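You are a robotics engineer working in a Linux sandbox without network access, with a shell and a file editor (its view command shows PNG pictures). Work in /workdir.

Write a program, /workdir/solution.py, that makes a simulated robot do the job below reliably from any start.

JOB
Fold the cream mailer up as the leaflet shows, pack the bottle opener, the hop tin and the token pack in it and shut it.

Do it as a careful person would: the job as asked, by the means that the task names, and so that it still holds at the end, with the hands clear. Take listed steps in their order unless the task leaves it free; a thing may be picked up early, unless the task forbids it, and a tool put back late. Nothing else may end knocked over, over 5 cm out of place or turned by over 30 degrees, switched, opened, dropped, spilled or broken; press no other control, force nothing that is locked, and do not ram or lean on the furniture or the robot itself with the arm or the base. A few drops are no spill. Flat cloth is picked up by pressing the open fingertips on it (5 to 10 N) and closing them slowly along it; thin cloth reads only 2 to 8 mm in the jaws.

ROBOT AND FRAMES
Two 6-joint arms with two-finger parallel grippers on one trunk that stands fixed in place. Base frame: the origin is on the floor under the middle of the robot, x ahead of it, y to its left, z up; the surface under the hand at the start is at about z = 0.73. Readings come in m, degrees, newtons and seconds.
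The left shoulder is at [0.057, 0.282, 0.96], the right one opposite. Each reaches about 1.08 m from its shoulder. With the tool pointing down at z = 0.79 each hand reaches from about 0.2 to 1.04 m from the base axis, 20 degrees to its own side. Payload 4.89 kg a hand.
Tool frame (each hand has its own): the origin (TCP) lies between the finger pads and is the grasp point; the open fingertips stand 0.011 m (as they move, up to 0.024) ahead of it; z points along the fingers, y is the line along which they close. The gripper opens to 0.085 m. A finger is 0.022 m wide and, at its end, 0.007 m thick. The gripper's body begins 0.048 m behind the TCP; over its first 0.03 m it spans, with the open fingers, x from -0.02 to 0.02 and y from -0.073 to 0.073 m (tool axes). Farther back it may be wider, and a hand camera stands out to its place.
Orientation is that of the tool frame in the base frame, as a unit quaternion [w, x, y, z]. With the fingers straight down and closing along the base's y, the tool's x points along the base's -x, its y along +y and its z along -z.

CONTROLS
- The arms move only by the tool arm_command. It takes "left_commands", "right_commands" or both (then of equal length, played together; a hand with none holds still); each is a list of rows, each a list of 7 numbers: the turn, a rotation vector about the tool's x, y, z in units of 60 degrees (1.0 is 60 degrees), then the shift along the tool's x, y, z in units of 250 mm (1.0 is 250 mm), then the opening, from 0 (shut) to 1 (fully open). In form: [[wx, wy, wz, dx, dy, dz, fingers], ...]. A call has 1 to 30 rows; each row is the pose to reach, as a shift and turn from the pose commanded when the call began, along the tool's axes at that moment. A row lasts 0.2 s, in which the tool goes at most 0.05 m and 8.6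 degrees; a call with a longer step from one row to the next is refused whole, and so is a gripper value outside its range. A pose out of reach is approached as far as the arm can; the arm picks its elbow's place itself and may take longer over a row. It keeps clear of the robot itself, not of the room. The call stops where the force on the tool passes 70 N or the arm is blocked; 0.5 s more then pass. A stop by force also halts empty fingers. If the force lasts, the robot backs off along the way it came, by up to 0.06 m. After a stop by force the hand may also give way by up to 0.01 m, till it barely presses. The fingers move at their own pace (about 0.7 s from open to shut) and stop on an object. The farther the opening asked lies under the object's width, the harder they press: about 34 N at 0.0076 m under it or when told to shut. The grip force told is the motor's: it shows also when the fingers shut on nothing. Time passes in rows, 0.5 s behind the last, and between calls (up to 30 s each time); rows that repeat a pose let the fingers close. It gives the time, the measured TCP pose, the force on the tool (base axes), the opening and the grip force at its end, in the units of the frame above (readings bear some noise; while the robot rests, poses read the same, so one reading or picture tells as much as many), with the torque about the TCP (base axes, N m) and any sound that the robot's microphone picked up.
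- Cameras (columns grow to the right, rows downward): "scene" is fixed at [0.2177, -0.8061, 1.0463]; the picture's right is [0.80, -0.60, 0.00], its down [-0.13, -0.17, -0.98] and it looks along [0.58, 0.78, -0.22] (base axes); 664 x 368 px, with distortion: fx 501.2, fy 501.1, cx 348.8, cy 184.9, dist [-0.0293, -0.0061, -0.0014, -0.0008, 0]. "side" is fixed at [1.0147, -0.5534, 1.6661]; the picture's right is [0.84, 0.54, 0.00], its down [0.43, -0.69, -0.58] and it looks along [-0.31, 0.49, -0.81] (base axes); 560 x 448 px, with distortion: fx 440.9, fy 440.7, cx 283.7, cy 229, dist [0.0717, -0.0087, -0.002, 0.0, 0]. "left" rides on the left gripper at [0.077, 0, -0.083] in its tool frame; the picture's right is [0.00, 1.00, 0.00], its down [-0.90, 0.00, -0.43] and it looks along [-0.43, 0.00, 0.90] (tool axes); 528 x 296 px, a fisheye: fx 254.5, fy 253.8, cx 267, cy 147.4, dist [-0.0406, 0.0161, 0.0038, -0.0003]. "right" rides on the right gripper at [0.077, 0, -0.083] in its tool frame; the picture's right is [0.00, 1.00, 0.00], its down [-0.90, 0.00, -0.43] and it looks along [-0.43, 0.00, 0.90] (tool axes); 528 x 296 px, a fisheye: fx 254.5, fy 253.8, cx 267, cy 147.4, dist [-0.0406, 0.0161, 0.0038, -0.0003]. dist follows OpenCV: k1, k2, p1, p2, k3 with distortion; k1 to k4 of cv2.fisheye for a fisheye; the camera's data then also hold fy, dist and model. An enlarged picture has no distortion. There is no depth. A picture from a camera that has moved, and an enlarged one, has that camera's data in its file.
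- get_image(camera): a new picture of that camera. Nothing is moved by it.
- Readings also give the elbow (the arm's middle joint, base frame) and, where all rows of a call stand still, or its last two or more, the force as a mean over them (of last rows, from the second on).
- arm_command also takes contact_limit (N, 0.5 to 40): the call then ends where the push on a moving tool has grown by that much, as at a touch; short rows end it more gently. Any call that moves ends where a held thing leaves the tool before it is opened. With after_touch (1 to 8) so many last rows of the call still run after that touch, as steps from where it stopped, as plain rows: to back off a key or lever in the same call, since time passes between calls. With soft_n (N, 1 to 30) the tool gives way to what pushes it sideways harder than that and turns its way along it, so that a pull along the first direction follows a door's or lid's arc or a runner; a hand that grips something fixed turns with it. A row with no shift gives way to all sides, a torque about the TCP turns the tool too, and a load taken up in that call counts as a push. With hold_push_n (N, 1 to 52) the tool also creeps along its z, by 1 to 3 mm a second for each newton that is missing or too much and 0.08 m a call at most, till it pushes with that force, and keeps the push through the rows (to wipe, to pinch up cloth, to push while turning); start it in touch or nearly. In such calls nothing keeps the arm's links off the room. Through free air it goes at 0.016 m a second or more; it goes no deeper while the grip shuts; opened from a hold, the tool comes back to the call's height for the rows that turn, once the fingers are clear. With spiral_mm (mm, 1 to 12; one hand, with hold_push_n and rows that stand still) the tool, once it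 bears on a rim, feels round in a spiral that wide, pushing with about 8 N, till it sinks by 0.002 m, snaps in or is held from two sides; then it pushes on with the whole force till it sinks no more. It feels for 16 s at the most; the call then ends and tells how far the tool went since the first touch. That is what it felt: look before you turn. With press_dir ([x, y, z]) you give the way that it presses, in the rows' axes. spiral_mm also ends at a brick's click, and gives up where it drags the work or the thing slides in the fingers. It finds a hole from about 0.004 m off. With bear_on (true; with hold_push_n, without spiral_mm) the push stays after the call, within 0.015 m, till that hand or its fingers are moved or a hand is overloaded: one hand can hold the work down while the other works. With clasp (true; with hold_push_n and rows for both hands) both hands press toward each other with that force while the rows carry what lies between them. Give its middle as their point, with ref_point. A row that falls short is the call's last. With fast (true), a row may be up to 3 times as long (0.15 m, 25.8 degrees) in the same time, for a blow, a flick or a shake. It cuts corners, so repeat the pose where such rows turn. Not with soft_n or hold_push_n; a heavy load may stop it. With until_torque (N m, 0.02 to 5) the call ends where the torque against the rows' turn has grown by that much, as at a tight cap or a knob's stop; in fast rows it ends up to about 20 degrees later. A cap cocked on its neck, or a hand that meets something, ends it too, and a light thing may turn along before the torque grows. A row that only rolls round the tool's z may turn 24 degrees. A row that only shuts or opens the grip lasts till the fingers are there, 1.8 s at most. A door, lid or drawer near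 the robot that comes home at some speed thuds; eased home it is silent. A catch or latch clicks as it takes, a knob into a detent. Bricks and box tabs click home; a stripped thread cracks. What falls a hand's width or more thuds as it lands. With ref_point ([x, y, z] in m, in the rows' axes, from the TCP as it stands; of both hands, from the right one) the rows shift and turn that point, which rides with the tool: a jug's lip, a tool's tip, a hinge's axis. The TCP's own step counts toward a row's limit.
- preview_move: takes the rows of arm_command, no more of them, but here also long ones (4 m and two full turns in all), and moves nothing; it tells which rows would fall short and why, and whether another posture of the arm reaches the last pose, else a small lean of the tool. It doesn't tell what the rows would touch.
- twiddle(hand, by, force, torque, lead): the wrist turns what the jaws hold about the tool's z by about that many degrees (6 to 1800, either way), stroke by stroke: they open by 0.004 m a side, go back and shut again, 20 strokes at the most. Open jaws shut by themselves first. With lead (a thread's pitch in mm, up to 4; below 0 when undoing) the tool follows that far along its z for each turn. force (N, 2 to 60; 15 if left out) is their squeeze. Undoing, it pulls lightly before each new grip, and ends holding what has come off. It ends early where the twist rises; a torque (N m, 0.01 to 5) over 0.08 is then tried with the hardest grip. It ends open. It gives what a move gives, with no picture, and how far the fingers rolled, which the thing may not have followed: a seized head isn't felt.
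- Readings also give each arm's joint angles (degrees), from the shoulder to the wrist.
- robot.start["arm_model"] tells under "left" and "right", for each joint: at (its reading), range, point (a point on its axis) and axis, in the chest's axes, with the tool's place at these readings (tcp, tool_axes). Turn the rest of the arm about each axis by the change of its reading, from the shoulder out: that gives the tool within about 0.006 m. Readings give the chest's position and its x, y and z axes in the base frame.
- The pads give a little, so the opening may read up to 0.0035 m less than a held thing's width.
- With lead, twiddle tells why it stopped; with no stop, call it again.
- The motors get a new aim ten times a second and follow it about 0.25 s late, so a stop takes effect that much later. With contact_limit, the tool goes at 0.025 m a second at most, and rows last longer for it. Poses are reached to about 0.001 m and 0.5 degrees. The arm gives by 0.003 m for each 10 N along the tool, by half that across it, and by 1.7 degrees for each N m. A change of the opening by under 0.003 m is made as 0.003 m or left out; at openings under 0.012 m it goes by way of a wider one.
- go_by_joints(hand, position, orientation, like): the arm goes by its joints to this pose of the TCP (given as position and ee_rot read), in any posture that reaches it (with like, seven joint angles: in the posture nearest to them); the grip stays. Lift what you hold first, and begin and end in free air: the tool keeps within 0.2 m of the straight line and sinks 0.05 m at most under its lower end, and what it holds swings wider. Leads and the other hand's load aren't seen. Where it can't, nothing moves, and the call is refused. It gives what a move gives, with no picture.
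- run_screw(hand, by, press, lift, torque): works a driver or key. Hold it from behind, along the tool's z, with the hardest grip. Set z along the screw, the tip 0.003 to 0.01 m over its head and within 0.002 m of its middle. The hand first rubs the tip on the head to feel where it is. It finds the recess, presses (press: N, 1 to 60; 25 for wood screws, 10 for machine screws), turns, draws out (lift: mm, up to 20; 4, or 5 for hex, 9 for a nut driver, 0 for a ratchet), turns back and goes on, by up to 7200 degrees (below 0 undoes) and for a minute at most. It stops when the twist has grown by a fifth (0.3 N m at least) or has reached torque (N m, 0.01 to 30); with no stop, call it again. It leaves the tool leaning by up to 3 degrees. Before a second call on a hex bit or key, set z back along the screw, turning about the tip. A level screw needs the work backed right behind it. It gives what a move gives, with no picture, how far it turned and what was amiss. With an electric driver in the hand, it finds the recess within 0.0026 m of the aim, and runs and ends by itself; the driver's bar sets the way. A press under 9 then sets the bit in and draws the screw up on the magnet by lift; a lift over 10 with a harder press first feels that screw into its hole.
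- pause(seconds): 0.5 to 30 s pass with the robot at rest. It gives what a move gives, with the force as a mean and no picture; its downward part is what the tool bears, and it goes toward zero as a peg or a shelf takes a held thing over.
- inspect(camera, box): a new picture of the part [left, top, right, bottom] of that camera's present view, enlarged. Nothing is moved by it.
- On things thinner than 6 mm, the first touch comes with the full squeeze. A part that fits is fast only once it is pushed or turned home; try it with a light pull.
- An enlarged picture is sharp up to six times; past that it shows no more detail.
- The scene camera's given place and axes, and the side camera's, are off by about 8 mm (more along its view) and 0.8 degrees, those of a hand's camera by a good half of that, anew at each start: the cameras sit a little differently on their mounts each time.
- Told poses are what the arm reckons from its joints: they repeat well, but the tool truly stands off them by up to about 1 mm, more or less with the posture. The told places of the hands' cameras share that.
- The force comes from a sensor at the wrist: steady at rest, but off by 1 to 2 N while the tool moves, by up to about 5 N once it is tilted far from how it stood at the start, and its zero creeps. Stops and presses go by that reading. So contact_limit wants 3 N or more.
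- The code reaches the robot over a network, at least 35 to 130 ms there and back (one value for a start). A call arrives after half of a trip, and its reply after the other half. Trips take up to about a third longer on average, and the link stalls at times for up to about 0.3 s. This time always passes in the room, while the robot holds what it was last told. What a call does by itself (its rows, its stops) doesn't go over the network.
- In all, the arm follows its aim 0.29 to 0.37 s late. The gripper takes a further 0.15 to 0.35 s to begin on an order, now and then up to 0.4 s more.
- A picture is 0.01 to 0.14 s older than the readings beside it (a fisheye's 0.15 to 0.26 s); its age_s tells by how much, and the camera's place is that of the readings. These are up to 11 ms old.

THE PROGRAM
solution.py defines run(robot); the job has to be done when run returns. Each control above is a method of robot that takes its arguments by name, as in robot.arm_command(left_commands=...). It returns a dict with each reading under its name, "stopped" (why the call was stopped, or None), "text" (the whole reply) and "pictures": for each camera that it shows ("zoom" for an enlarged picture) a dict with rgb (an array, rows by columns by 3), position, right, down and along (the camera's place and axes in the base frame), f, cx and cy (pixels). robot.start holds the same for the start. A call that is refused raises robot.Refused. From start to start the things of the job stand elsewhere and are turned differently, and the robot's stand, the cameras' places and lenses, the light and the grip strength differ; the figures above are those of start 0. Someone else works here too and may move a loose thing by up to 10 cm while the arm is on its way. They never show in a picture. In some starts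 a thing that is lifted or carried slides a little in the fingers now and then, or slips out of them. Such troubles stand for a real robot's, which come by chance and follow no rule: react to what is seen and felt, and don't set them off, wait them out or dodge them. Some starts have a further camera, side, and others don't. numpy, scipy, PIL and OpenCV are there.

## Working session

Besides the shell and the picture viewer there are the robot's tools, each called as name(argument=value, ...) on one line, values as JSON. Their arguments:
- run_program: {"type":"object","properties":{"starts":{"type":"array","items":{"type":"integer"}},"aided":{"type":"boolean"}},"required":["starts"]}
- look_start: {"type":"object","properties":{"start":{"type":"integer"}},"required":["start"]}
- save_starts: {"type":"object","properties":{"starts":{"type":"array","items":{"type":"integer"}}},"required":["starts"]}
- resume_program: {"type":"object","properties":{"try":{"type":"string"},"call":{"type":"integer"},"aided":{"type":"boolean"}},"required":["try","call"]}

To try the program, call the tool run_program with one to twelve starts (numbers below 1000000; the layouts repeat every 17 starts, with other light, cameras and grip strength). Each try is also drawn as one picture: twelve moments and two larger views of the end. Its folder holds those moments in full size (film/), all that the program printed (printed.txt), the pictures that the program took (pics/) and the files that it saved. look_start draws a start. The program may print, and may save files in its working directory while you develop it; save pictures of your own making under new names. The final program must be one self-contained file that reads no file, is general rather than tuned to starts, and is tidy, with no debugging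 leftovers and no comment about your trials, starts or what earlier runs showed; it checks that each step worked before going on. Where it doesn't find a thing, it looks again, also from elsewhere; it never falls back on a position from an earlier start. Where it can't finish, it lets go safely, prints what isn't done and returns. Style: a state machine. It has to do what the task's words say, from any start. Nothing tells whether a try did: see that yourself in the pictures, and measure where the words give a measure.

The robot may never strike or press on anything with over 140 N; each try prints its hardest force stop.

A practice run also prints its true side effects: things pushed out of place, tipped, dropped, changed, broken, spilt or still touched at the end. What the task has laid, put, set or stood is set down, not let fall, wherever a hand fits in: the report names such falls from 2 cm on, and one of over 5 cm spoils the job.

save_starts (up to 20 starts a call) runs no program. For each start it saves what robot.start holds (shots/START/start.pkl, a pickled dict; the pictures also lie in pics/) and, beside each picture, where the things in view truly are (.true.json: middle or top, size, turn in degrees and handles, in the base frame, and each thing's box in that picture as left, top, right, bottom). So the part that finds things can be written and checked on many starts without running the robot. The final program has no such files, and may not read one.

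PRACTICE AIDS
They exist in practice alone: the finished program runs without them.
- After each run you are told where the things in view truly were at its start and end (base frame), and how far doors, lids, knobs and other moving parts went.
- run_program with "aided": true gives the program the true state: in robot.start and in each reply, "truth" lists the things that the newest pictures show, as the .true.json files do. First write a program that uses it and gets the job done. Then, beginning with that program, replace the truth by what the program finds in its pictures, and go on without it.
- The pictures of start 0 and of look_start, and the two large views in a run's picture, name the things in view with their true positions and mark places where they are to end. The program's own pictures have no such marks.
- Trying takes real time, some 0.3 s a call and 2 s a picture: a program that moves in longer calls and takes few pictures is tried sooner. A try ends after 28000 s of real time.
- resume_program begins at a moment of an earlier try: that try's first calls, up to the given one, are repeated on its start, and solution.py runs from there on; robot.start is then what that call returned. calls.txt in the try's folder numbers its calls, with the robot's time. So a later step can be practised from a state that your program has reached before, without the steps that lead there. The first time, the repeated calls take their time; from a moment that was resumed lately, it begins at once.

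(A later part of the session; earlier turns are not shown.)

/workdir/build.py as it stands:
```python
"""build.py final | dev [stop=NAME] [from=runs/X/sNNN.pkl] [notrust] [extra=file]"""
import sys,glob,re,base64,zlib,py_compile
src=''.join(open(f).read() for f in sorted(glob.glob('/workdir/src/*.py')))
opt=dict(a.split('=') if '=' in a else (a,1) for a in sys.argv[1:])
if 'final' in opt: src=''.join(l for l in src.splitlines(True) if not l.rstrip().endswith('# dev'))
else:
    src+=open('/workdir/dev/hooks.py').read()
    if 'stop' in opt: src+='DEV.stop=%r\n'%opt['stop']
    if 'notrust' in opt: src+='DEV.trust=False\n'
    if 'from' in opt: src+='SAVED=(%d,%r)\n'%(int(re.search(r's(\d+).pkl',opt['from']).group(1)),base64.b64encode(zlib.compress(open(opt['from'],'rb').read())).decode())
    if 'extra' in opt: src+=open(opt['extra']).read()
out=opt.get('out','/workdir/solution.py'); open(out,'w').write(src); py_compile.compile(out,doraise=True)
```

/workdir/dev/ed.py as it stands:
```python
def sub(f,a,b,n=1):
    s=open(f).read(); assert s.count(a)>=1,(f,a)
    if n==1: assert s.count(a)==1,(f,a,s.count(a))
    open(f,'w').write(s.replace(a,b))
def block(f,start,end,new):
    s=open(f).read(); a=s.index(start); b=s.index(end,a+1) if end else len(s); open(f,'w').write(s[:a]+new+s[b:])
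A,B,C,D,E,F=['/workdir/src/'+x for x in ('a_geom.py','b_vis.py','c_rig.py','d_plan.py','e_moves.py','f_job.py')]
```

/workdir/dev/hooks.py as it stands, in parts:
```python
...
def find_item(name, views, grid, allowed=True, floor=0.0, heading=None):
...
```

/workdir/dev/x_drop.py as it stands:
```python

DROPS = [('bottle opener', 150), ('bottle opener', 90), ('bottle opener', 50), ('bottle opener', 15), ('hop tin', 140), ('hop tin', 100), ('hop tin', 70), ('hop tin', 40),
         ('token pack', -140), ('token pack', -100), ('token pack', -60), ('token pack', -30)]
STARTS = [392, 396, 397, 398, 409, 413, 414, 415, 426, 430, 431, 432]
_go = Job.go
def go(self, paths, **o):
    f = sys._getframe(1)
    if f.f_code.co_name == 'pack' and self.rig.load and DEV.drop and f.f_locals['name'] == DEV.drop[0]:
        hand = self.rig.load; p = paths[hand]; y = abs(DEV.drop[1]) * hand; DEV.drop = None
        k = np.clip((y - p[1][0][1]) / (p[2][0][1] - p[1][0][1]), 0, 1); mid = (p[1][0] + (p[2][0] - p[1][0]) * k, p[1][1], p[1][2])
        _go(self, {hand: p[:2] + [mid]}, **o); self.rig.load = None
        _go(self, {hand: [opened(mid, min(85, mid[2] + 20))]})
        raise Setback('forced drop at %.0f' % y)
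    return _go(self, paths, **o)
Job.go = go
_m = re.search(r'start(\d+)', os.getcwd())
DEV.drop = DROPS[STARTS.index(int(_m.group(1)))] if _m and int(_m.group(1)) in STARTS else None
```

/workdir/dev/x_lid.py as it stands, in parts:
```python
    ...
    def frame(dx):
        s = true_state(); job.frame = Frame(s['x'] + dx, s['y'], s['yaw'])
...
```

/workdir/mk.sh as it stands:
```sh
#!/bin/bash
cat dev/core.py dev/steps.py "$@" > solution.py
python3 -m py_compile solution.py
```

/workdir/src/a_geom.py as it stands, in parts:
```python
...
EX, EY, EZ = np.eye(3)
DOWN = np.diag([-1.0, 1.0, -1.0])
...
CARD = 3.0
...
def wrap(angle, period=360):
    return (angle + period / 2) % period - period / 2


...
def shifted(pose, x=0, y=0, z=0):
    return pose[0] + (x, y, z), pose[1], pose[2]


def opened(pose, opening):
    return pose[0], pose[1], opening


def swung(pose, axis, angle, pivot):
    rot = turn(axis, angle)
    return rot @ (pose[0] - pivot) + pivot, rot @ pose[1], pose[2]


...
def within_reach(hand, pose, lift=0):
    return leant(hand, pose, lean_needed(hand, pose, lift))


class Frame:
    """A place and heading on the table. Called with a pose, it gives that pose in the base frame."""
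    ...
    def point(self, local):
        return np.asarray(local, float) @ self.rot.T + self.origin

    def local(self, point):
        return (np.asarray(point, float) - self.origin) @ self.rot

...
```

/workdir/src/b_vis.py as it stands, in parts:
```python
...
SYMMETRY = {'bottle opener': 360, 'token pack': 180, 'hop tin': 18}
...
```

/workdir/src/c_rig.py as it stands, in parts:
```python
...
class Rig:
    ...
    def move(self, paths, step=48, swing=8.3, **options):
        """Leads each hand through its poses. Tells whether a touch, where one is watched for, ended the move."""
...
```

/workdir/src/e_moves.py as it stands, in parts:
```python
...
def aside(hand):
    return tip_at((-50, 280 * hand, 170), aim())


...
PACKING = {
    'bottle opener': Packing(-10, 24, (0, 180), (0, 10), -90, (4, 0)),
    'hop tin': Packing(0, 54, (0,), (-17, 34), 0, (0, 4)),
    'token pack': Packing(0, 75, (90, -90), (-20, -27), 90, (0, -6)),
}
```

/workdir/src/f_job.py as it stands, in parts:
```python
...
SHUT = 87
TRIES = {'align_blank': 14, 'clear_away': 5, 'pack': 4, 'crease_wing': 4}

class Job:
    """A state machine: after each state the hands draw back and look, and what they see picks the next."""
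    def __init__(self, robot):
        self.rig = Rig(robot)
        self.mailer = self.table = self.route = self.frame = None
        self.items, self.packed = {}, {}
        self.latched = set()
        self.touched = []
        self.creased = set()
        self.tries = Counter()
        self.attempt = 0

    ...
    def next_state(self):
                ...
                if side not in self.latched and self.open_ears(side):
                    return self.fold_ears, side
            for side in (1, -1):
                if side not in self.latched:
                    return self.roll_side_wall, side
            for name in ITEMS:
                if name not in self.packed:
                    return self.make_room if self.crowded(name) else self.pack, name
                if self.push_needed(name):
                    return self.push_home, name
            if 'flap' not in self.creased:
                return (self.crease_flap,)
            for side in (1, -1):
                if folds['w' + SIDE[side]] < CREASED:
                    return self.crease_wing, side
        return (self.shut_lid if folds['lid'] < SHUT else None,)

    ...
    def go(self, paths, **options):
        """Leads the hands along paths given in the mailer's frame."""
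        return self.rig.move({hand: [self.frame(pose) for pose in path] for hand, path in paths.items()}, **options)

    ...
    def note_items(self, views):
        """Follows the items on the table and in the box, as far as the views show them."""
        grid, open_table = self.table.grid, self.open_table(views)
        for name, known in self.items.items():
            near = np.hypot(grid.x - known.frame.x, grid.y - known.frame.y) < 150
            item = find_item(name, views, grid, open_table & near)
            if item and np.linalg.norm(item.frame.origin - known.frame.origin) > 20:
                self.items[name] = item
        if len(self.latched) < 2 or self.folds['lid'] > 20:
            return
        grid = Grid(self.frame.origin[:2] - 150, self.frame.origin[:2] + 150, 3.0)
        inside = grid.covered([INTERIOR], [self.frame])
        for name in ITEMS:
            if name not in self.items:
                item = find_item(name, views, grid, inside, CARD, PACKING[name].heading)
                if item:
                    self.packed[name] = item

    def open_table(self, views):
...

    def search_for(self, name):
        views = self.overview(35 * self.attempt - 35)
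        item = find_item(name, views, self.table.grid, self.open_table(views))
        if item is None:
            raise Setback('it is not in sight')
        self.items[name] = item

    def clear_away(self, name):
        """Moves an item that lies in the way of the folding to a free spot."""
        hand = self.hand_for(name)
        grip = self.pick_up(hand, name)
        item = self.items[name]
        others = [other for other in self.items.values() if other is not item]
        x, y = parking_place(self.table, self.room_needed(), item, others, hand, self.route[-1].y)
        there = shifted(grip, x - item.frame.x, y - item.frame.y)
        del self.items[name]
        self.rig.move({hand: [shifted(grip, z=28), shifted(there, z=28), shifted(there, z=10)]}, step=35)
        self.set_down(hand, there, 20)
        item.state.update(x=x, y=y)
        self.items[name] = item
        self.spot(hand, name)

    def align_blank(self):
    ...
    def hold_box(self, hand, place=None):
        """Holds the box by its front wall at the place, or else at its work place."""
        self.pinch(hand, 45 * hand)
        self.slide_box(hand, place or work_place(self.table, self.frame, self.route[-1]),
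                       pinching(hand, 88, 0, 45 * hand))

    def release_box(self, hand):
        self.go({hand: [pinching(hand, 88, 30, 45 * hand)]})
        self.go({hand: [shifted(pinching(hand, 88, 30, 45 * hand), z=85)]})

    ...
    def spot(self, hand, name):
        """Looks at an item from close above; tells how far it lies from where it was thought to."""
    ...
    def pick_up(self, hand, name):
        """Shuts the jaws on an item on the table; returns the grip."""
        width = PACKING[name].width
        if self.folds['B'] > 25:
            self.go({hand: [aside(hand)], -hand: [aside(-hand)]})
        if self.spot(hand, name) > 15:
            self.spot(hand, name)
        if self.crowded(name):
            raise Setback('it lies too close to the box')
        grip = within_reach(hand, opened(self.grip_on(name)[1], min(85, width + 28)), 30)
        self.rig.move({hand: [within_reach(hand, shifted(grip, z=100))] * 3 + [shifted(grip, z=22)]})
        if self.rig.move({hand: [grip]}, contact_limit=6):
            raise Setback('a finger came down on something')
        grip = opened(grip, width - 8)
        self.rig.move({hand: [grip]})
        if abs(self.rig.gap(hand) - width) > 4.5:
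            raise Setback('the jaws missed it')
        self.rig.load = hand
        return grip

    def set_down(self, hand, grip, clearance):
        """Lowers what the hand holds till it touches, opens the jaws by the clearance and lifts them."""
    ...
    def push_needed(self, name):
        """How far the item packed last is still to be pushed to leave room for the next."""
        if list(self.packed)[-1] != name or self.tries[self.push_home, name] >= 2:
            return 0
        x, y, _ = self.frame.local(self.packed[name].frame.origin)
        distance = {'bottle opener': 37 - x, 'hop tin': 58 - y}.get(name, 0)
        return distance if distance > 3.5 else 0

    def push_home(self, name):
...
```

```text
truly, at the start (base frame, m): cream mailer middle [0.656, -0.008, 0.731], turned -102.0 degrees; bottle opener middle [0.634, 0.326, 0.739], turned -9.0 degrees; cream mailer inside top [0.66, -0.009, 0.733], turned -102.0 degrees; hop tin middle [0.783, 0.359, 0.739], turned -113.0 degrees; token pack middle [0.737, -0.275, 0.739], turned -65.0 degrees; cream mailer left inner wall middle [0.7, 0.191, 0.731], turned to 0.0 degrees (shut 90.0, open 0.0); cream mailer left wall top middle [0.692, 0.158, 0.731], turned to 0.0 degrees (shut 90.0, open 0.0); cream mailer left front ear middle [0.594, 0.136, 0.731], turned to -0.0 degrees (shut 90.0, open 0.0); cream mailer left outer wall middle [0.685, 0.124, 0.731], turned to 0.0 degrees (shut 90.0, open 0.0); cream mailer right front ear middle [0.539, -0.112, 0.731], turned to -0.0 degrees (shut 90.0, open 0.0); cream mailer right wall top middle [0.619, -0.174, 0.731], turned to 0.0 degrees (shut 90.0, open 0.0); cream mailer right inner wall middle [0.612, -0.207, 0.731], turned to 0.0 degrees (shut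 90.0, open 0.0); cream mailer right outer wall middle [0.626, -0.14, 0.731], turned to 0.0 degrees (shut 90.0, open 0.0); leaflet middle [0.95, 0.337, 0.863], turned -92.0 degrees; cream mailer left back ear middle [0.773, 0.097, 0.731], turned to 0.0 degrees (shut 90.0, open 0.0); cream mailer front wall middle [0.565, 0.012, 0.731], turned to 0.0 degrees (shut 90.0, open 0.0)
truly, at the end (base frame, m): cream mailer middle [0.572, -0.006, 0.731], turned -90.0 degrees; bottle opener middle [0.611, -0.005, 0.742], turned -90.0 degrees; cream mailer inside top [0.576, -0.006, 0.733], turned -90.0 degrees; hop tin middle [0.557, 0.053, 0.742], turned -116.0 degrees; token pack middle [0.529, -0.066, 0.804], turned -90.0 degrees; cream mailer right lid wing middle [0.635, -0.121, 0.855], turned to 0.0 degrees (shut 90.0, open 0.0); cream mailer left lid wing middle [0.635, 0.11, 0.855], turned to 0.9 degrees (shut 90.0, open 0.0); cream mailer right wall top middle [0.572, -0.106, 0.795], turned to 89.1 degrees (shut 90.0, open 0.0); cream mailer left wall top middle [0.573, 0.094, 0.794], turned to 94.5 degrees (shut 90.0, open 0.0); cream mailer tuck flap middle [0.636, -0.006, 0.942], turned to 0.4 degrees (shut 90.0, open 0.0); cream mailer right front ear middle [0.538, -0.106, 0.762], turned to 89.5 degrees (shut 90.0, open 0.0); cream mailer left front ear middle [0.538, 0.094, 0.762], turned to 89.5 degrees (shut 90.0, open 0.0); cream mailer right outer wall middle [0.572, -0.109, 0.763], turned to 89.6 degrees (shut 90.0, open 0.0); cream mailer left outer wall middle [0.573, 0.098, 0.763], turned to 89.6 degrees (shut 90.0, open 0.0); cream mailer right inner wall middle [0.572, -0.102, 0.764], turned to 90.3 degrees (shut 90.0, open 0.0); cream mailer left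 inner wall middle [0.573, 0.091, 0.763], turned to 84.8 degrees (shut 90.0, open 0.0)
truly, parts that move: cream mailer left inner wall turns from 90 (shut) to 0 (open) degrees: 0 at the start, 0 to 100 on the way, 84.8 at the end; cream mailer left wall top turns from 90 (shut) to 0 (open) degrees: 0 at the start, -0.7 to 98.9 on the way, 94.5 at the end; cream mailer left front ear turns from 90 (shut) to 0 (open) degrees: -0 at the start, -16.2 to 146.7 on the way, 89.5 at the end; cream mailer left outer wall turns from 90 (shut) to 0 (open) degrees: 0 at the start, -0.1 to 90.4 on the way, 89.6 at the end; cream mailer right front ear turns from 90 (shut) to 0 (open) degrees: -0 at the start, -16.2 to 143.8 on the way, 89.5 at the end; cream mailer right wall top turns from 90 (shut) to 0 (open) degrees: 0 at the start, 0 to 99.6 on the way, 89.1 at the end; cream mailer right inner wall turns from 90 (shut) to 0 (open) degrees: 0 at the start, 0 to 98.8 on the way, 90.3 at the end; cream mailer right outer wall turns from 90 (shut) to 0 (open) degrees: 0 at the start, 0 to 90.4 on the way, 89.6 at the end
pack ['token pack']: forced drop at -60
search_for ['token pack']: it is not in sight
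make_room ['token pack']: there is no room to slide the box to
make_room ['token pack']: there is no room to slide the box to
make_room ['token pack']: there is no room to slide the box to
Not done: packing the token pack, shutting the lid

start 432: the program ran to its end; ended at 589 s after 297 calls; force stops 0; side effects: gift tokens was dropped, not set down; token pack was let fall 7 cm into its place; picture: runs/058_start432/film.png
truly, at the start (base frame, m): cream mailer middle [0.687, 0.038, 0.731], turned -134.0 degrees; bottle opener middle [0.69, 0.38, 0.739], turned 91.0 degrees; cream mailer inside top [0.69, 0.035, 0.733], turned -134.0 degrees; hop tin middle [0.808, 0.316, 0.739], turned -44.0 degrees; token pack middle [0.67, -0.349, 0.739], turned -160.0 degrees; cream mailer right lid wing middle [0.739, -0.175, 0.731], turned to 0.0 degrees (shut 90.0, open 0.0); cream mailer right back ear middle [0.664, -0.118, 0.731], turned to 0.0 degrees (shut 90.0, open 0.0); cream mailer right inner wall middle [0.544, -0.108, 0.731], turned to 0.0 degrees (shut 90.0, open 0.0); cream mailer right wall top middle [0.568, -0.084, 0.731], turned to 0.0 degrees (shut 90.0, open 0.0); cream mailer right outer wall middle [0.593, -0.059, 0.731], turned to 0.0 degrees (shut 90.0, open 0.0); cream mailer lid middle [0.819, -0.092, 0.731], turned to -0.0 degrees (shut 90.0, open 0.0); cream mailer front wall middle [0.621, 0.103, 0.731], turned to 0.0 degrees (shut 90.0, open 0.0); cream mailer back wall middle [0.754, -0.028, 0.731], turned to -0.0 degrees (shut 90.0, open 0.0); cream mailer tuck flap middle [0.882, -0.153, 0.731], turned to -0.0 degrees (shut 90.0, open 0.0); cream mailer left front ear middle [0.711, 0.193, 0.731], turned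 to -0.0 degrees (shut 90.0, open 0.0); cream mailer right front ear middle [0.533, 0.011, 0.731], turned to -0.0 degrees (shut 90.0, open 0.0)
truly, at the end (base frame, m): cream mailer middle [0.617, 0.0, 0.731], turned -89.0 degrees; bottle opener middle [0.656, 0.0, 0.742], turned -90.0 degrees; cream mailer inside top [0.621, 0.0, 0.733], turned -89.0 degrees; hop tin middle [0.598, 0.058, 0.742], turned -44.0 degrees; token pack middle [0.611, -0.034, 0.742], turned -89.0 degrees; cream mailer right wall top middle [0.619, -0.101, 0.795], turned to 87.8 degrees (shut 90.0, open 0.0); cream mailer left wall top middle [0.616, 0.1, 0.795], turned to 88.6 degrees (shut 90.0, open 0.0); cream mailer right front ear middle [0.585, -0.101, 0.762], turned to 89.5 degrees (shut 90.0, open 0.0); cream mailer left front ear middle [0.581, 0.099, 0.762], turned to 89.5 degrees (shut 90.0, open 0.0); cream mailer right lid wing middle [0.619, -0.092, 0.769], turned to 90.9 degrees (shut 90.0, open 0.0); cream mailer left lid wing middle [0.616, 0.091, 0.769], turned to 91.1 degrees (shut 90.0, open 0.0); cream mailer right outer wall middle [0.619, -0.104, 0.763], turned to 89.6 degrees (shut 90.0, open 0.0); cream mailer left outer wall middle [0.616, 0.103, 0.763], turned to 89.6 degrees (shut 90.0, open 0.0); cream mailer right inner wall middle [0.619, -0.097, 0.764], turned to 91.5 degrees (shut 90.0, open 0.0); cream mailer left inner wall middle [0.616, 0.096, 0.764], turned to 90.8 degrees (shut 90.0, open 0.0); cream mailer left back ear middle [0.649, 0.1, 0.761], turned to 89.6 degrees (shut 90.0, open 0.0)
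truly, parts that move: cream mailer right lid wing turns from 90 (shut) to 0 (open) degrees: 0 at the start, 0 to 160.9 on the way, 90.9 at the end; cream mailer right back ear turns from 90 (shut) to 0 (open) degrees: 0 at the start, -52.8 to 140.6 on the way, 89.5 at the end; cream mailer right inner wall turns from 90 (shut) to 0 (open) degrees: 0 at the start, 0 to 109.9 on the way, 91.5 at the end; cream mailer right wall top turns from 90 (shut) to 0 (open) degrees: 0 at the start, 0 to 99.5 on the way, 87.8 at the end; cream mailer right outer wall turns from 90 (shut) to 0 (open) degrees: 0 at the start, 0 to 90.4 on the way, 89.6 at the end; cream mailer lid turns from 90 (shut) to 0 (open) degrees: -0 at the start, -5.3 to 91.1 on the way, 91.1 at the end; cream mailer front wall turns from 90 (shut) to 0 (open) degrees: 0 at the start, 0 to 140.3 on the way, 89.2 at the end; cream mailer back wall turns from 90 (shut) to 0 (open) degrees: -0 at the start, -0.4 to 154.4 on the way, 91.1 at the end
pack ['token pack']: forced drop at -30
The mailer is folded, packed and shut.
```

```bash
cd /workdir
python3 - <<'EOF'
exec(open('/workdir/dev/ed.py').read())
sub(F,"        self.items, self.packed = {}, {}\n","        self.items, self.packed, self.underway = {}, {}, {}\n")
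sub(F,"""                if self.push_needed(name):
""","""                if name in self.underway:
                    return self.repack, name
                if self.push_needed(name):
""")
sub(F,"TRIES = {'align_blank': 14, 'clear_away': 5,","TRIES = {'search_for': 4, 'align_blank': 14, 'clear_away': 5,")
sub(F,'''    def search_for(self, name):
''','''    def search_for(self, name):
        """Looks over the table for an item. If that fails, the box is slid out from under what may lean on it."""
        if self.attempt and name in self.underway:
            hand, _ = self.underway[name]
            self.hold_box(-hand, Frame(self.frame.x, self.frame.y - 60 * hand, 0))
            self.release_box(-hand)
''')
sub(F,'''        self.rig.move({hand: [within_reach(hand, shifted(grip, z=100))] * 3 + [shifted(grip, z=22)]})
        if self.rig.move''','''        self.rig.move({hand: [within_reach(hand, shifted(grip, z=100))] * 3 + [shifted(grip, z=22)]})
        return self.seize(hand, grip, width)

    def seize(self, hand, grip, width):
        """Lowers the open jaws round an item of that width and shuts them; returns the grip."""
        if self.rig.move''')
sub(F,'''        del self.items[name]
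        self.rig.move({hand: [shifted(grip, z=28)]})
        self.go({hand: [(beside[0], DOWN, grip[2]), beside, shifted(down, -25, 0, 82), shifted(down, z=75),
                        shifted(down, z=24)]}, step=35)
        self.set_down(hand, self.frame(down), 6)
        self.go({hand: [shifted(aside(hand), y=-100 * hand)]})
''','''        over = shifted(down, -25 * abs(rot[0, 1]), 0, 82)
        del self.items[name]
        self.underway[name] = hand, down
        self.rig.move({hand: [shifted(grip, z=28)]})
        self.go({hand: [(beside[0], DOWN, grip[2]), beside, over, shifted(down, z=75), shifted(down, z=24)]}, step=35)
        self.set_down(hand, self.frame(down), 6)
        del self.underway[name]
        self.go({hand: [shifted(aside(hand), y=-100 * hand)]})

    def repack(self, name):
        """Takes up an item that has slipped into the box, and sets it down at its spot."""
        (hand, down), packing, seen = self.underway.pop(name), PACKING[name], self.packed[name].frame
        x, y, _ = self.frame.local(seen.point((packing.along, 0, 0)))
        askew = wrap(seen.yaw - self.frame.yaw - packing.heading, min(180, SYMMETRY[name]))
        grip = swung(shifted(down, x - packing.spot[0], y - packing.spot[1]), EZ, askew, (x, y, 0))
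        wide = opened(grip, packing.width + 10)
        self.go({hand: [shifted(wide, -15, 0, 110)] * 3 + [shifted(wide, z=70)], -hand: [aside(-hand)]})
        self.seize(hand, self.frame(wide), packing.width)
        self.go({hand: [shifted(grip, z=8), shifted(down, z=8)]}, step=10)
        self.set_down(hand, self.frame(down), 6)
        self.go({hand: [shifted(aside(hand), y=-100 * hand)]})
''')
sub(F,'''        distance = {'bottle opener': 37 - x, 'hop tin': 58 - y}.get(name, 0)
        return distance if distance > 3.5 else 0
''','''        distance = {'bottle opener': 37 - x, 'hop tin': 58 - y}.get(name, 0)
        return distance if distance > 3.5 and (name == 'hop tin' or x > -12) else 0
''')
sub(F,'''            if name not in self.items:
                item = find_item(name, views, grid, inside, CARD, PACKING[name].heading)
                if item:
                    self.packed[name] = item
''','''            for floor in (CARD, CARD + 18) * (name not in self.items):
                item = find_item(name, views, grid, inside, floor, PACKING[name].heading)
                if item:
                    self.packed[name] = item
                    break
''')
s=open('dev/x_drop.py').read()
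s=s[s.index('_go = Job.go'):]
s='''
DROPS = [('bottle opener', 150), ('bottle opener', 120), ('bottle opener', 90), ('bottle opener', 50), ('bottle opener', 15), ('hop tin', 80), ('hop tin', 40),
         ('token pack', -85), ('token pack', -60), ('token pack', -30)]
STARTS = [443, 447, 448, 449, 460, 464, 465, 466, 477, 481]
'''+s
open('dev/x_drop.py','w').write(s)
EOF
python3 build.py dev notrust extra=dev/x_drop.py; sed -n '/def note_items/,/def retreat/p' src/f_job.py; grep -n "keep" dev/hooks.py | cut -c1-120
```

```text
    def note_items(self, views):
        """Follows the items on the table and in the box, as far as the views show them."""
        grid, open_table = self.table.grid, self.open_table(views)
        for name, known in self.items.items():
            near = np.hypot(grid.x - known.frame.x, grid.y - known.frame.y) < 150
            item = find_item(name, views, grid, open_table & near)
            if item and np.linalg.norm(item.frame.origin - known.frame.origin) > 20:
                self.items[name] = item
        if len(self.latched) < 2 or self.folds['lid'] > 20:
            return
        grid = Grid(self.frame.origin[:2] - 150, self.frame.origin[:2] + 150, 3.0)
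        inside = grid.covered([INTERIOR], [self.frame])
        for name in ITEMS:
            for floor in (CARD, CARD + 18) * (name not in self.items):
                item = find_item(name, views, grid, inside, floor, PACKING[name].heading)
                if item:
                    self.packed[name] = item
                    break

    def open_table(self, views):
        """The cells of the table's top that neither the mailer nor anything else covers."""
        grid = self.table.grid
        points = self.frame.local(np.c_[grid.x.ravel(), grid.y.ravel(), np.full(grid.x.size, TABLE + 10)])
        hidden = np.all([self.mailer.hidden(points, view) for view in views], 0).reshape(grid.x.shape)
        return self.table.top & ~self.table.obstacles & ~hidden

    def retreat(self):
70:    keep = {k: v for k, v in vars(self).items() if k not in ('rig', 'tries', 'table', 'mailer', 'items', 'packed', 'r
71:    if self.mailer: pickle.dump(dict(keep=keep, table=vars(self.table) | {'grid': None}, mailer=self.mailer.state, it
78:    vars(job).update(d['keep']); job.table = _Table.__new__(_Table); vars(job.table).update(d['table']); job.table.gr
79:    job.route = d['keep'].get('goal') and [Frame(*d['keep']['goal'])]
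```

```bash
cd /workdir; ls; wc -l src/*.py solution.py; cat dev/x_drop.py
```

```text
__pycache__
build.py
dev
dev_aided_ok
final_041.py
final_045.py
final_052.py
geo.py
m.png
m2.png
m_scene.png
mk.sh
mont.py
pics
runs
shots
solution.py
src
start0
summ.py
t.py
top.py
   212 src/a_geom.py
   372 src/b_vis.py
   105 src/c_rig.py
   120 src/d_plan.py
   122 src/e_moves.py
   645 src/f_job.py
  1686 solution.py
  3262 total

DROPS = [('bottle opener', 150), ('bottle opener', 120), ('bottle opener', 90), ('bottle opener', 50), ('bottle opener', 15), ('hop tin', 80), ('hop tin', 40),
         ('token pack', -85), ('token pack', -60), ('token pack', -30)]
STARTS = [443, 447, 448, 449, 460, 464, 465, 466, 477, 481]
_go = Job.go
def go(self, paths, **o):
    f = sys._getframe(1)
    if f.f_code.co_name == 'pack' and self.rig.load and DEV.drop and f.f_locals['name'] == DEV.drop[0]:
        hand = self.rig.load; p = paths[hand]; y = abs(DEV.drop[1]) * hand; DEV.drop = None
        k = np.clip((y - p[1][0][1]) / (p[2][0][1] - p[1][0][1]), 0, 1); mid = (p[1][0] + (p[2][0] - p[1][0]) * k, p[1][1], p[1][2])
        _go(self, {hand: p[:2] + [mid]}, **o); self.rig.load = None
        _go(self, {hand: [opened(mid, min(85, mid[2] + 20))]})
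        raise Setback('forced drop at %.0f' % y)
    return _go(self, paths, **o)
Job.go = go
_m = re.search(r'start(\d+)', os.getcwd())
DEV.drop = DROPS[STARTS.index(int(_m.group(1)))] if _m and int(_m.group(1)) in STARTS else None
```

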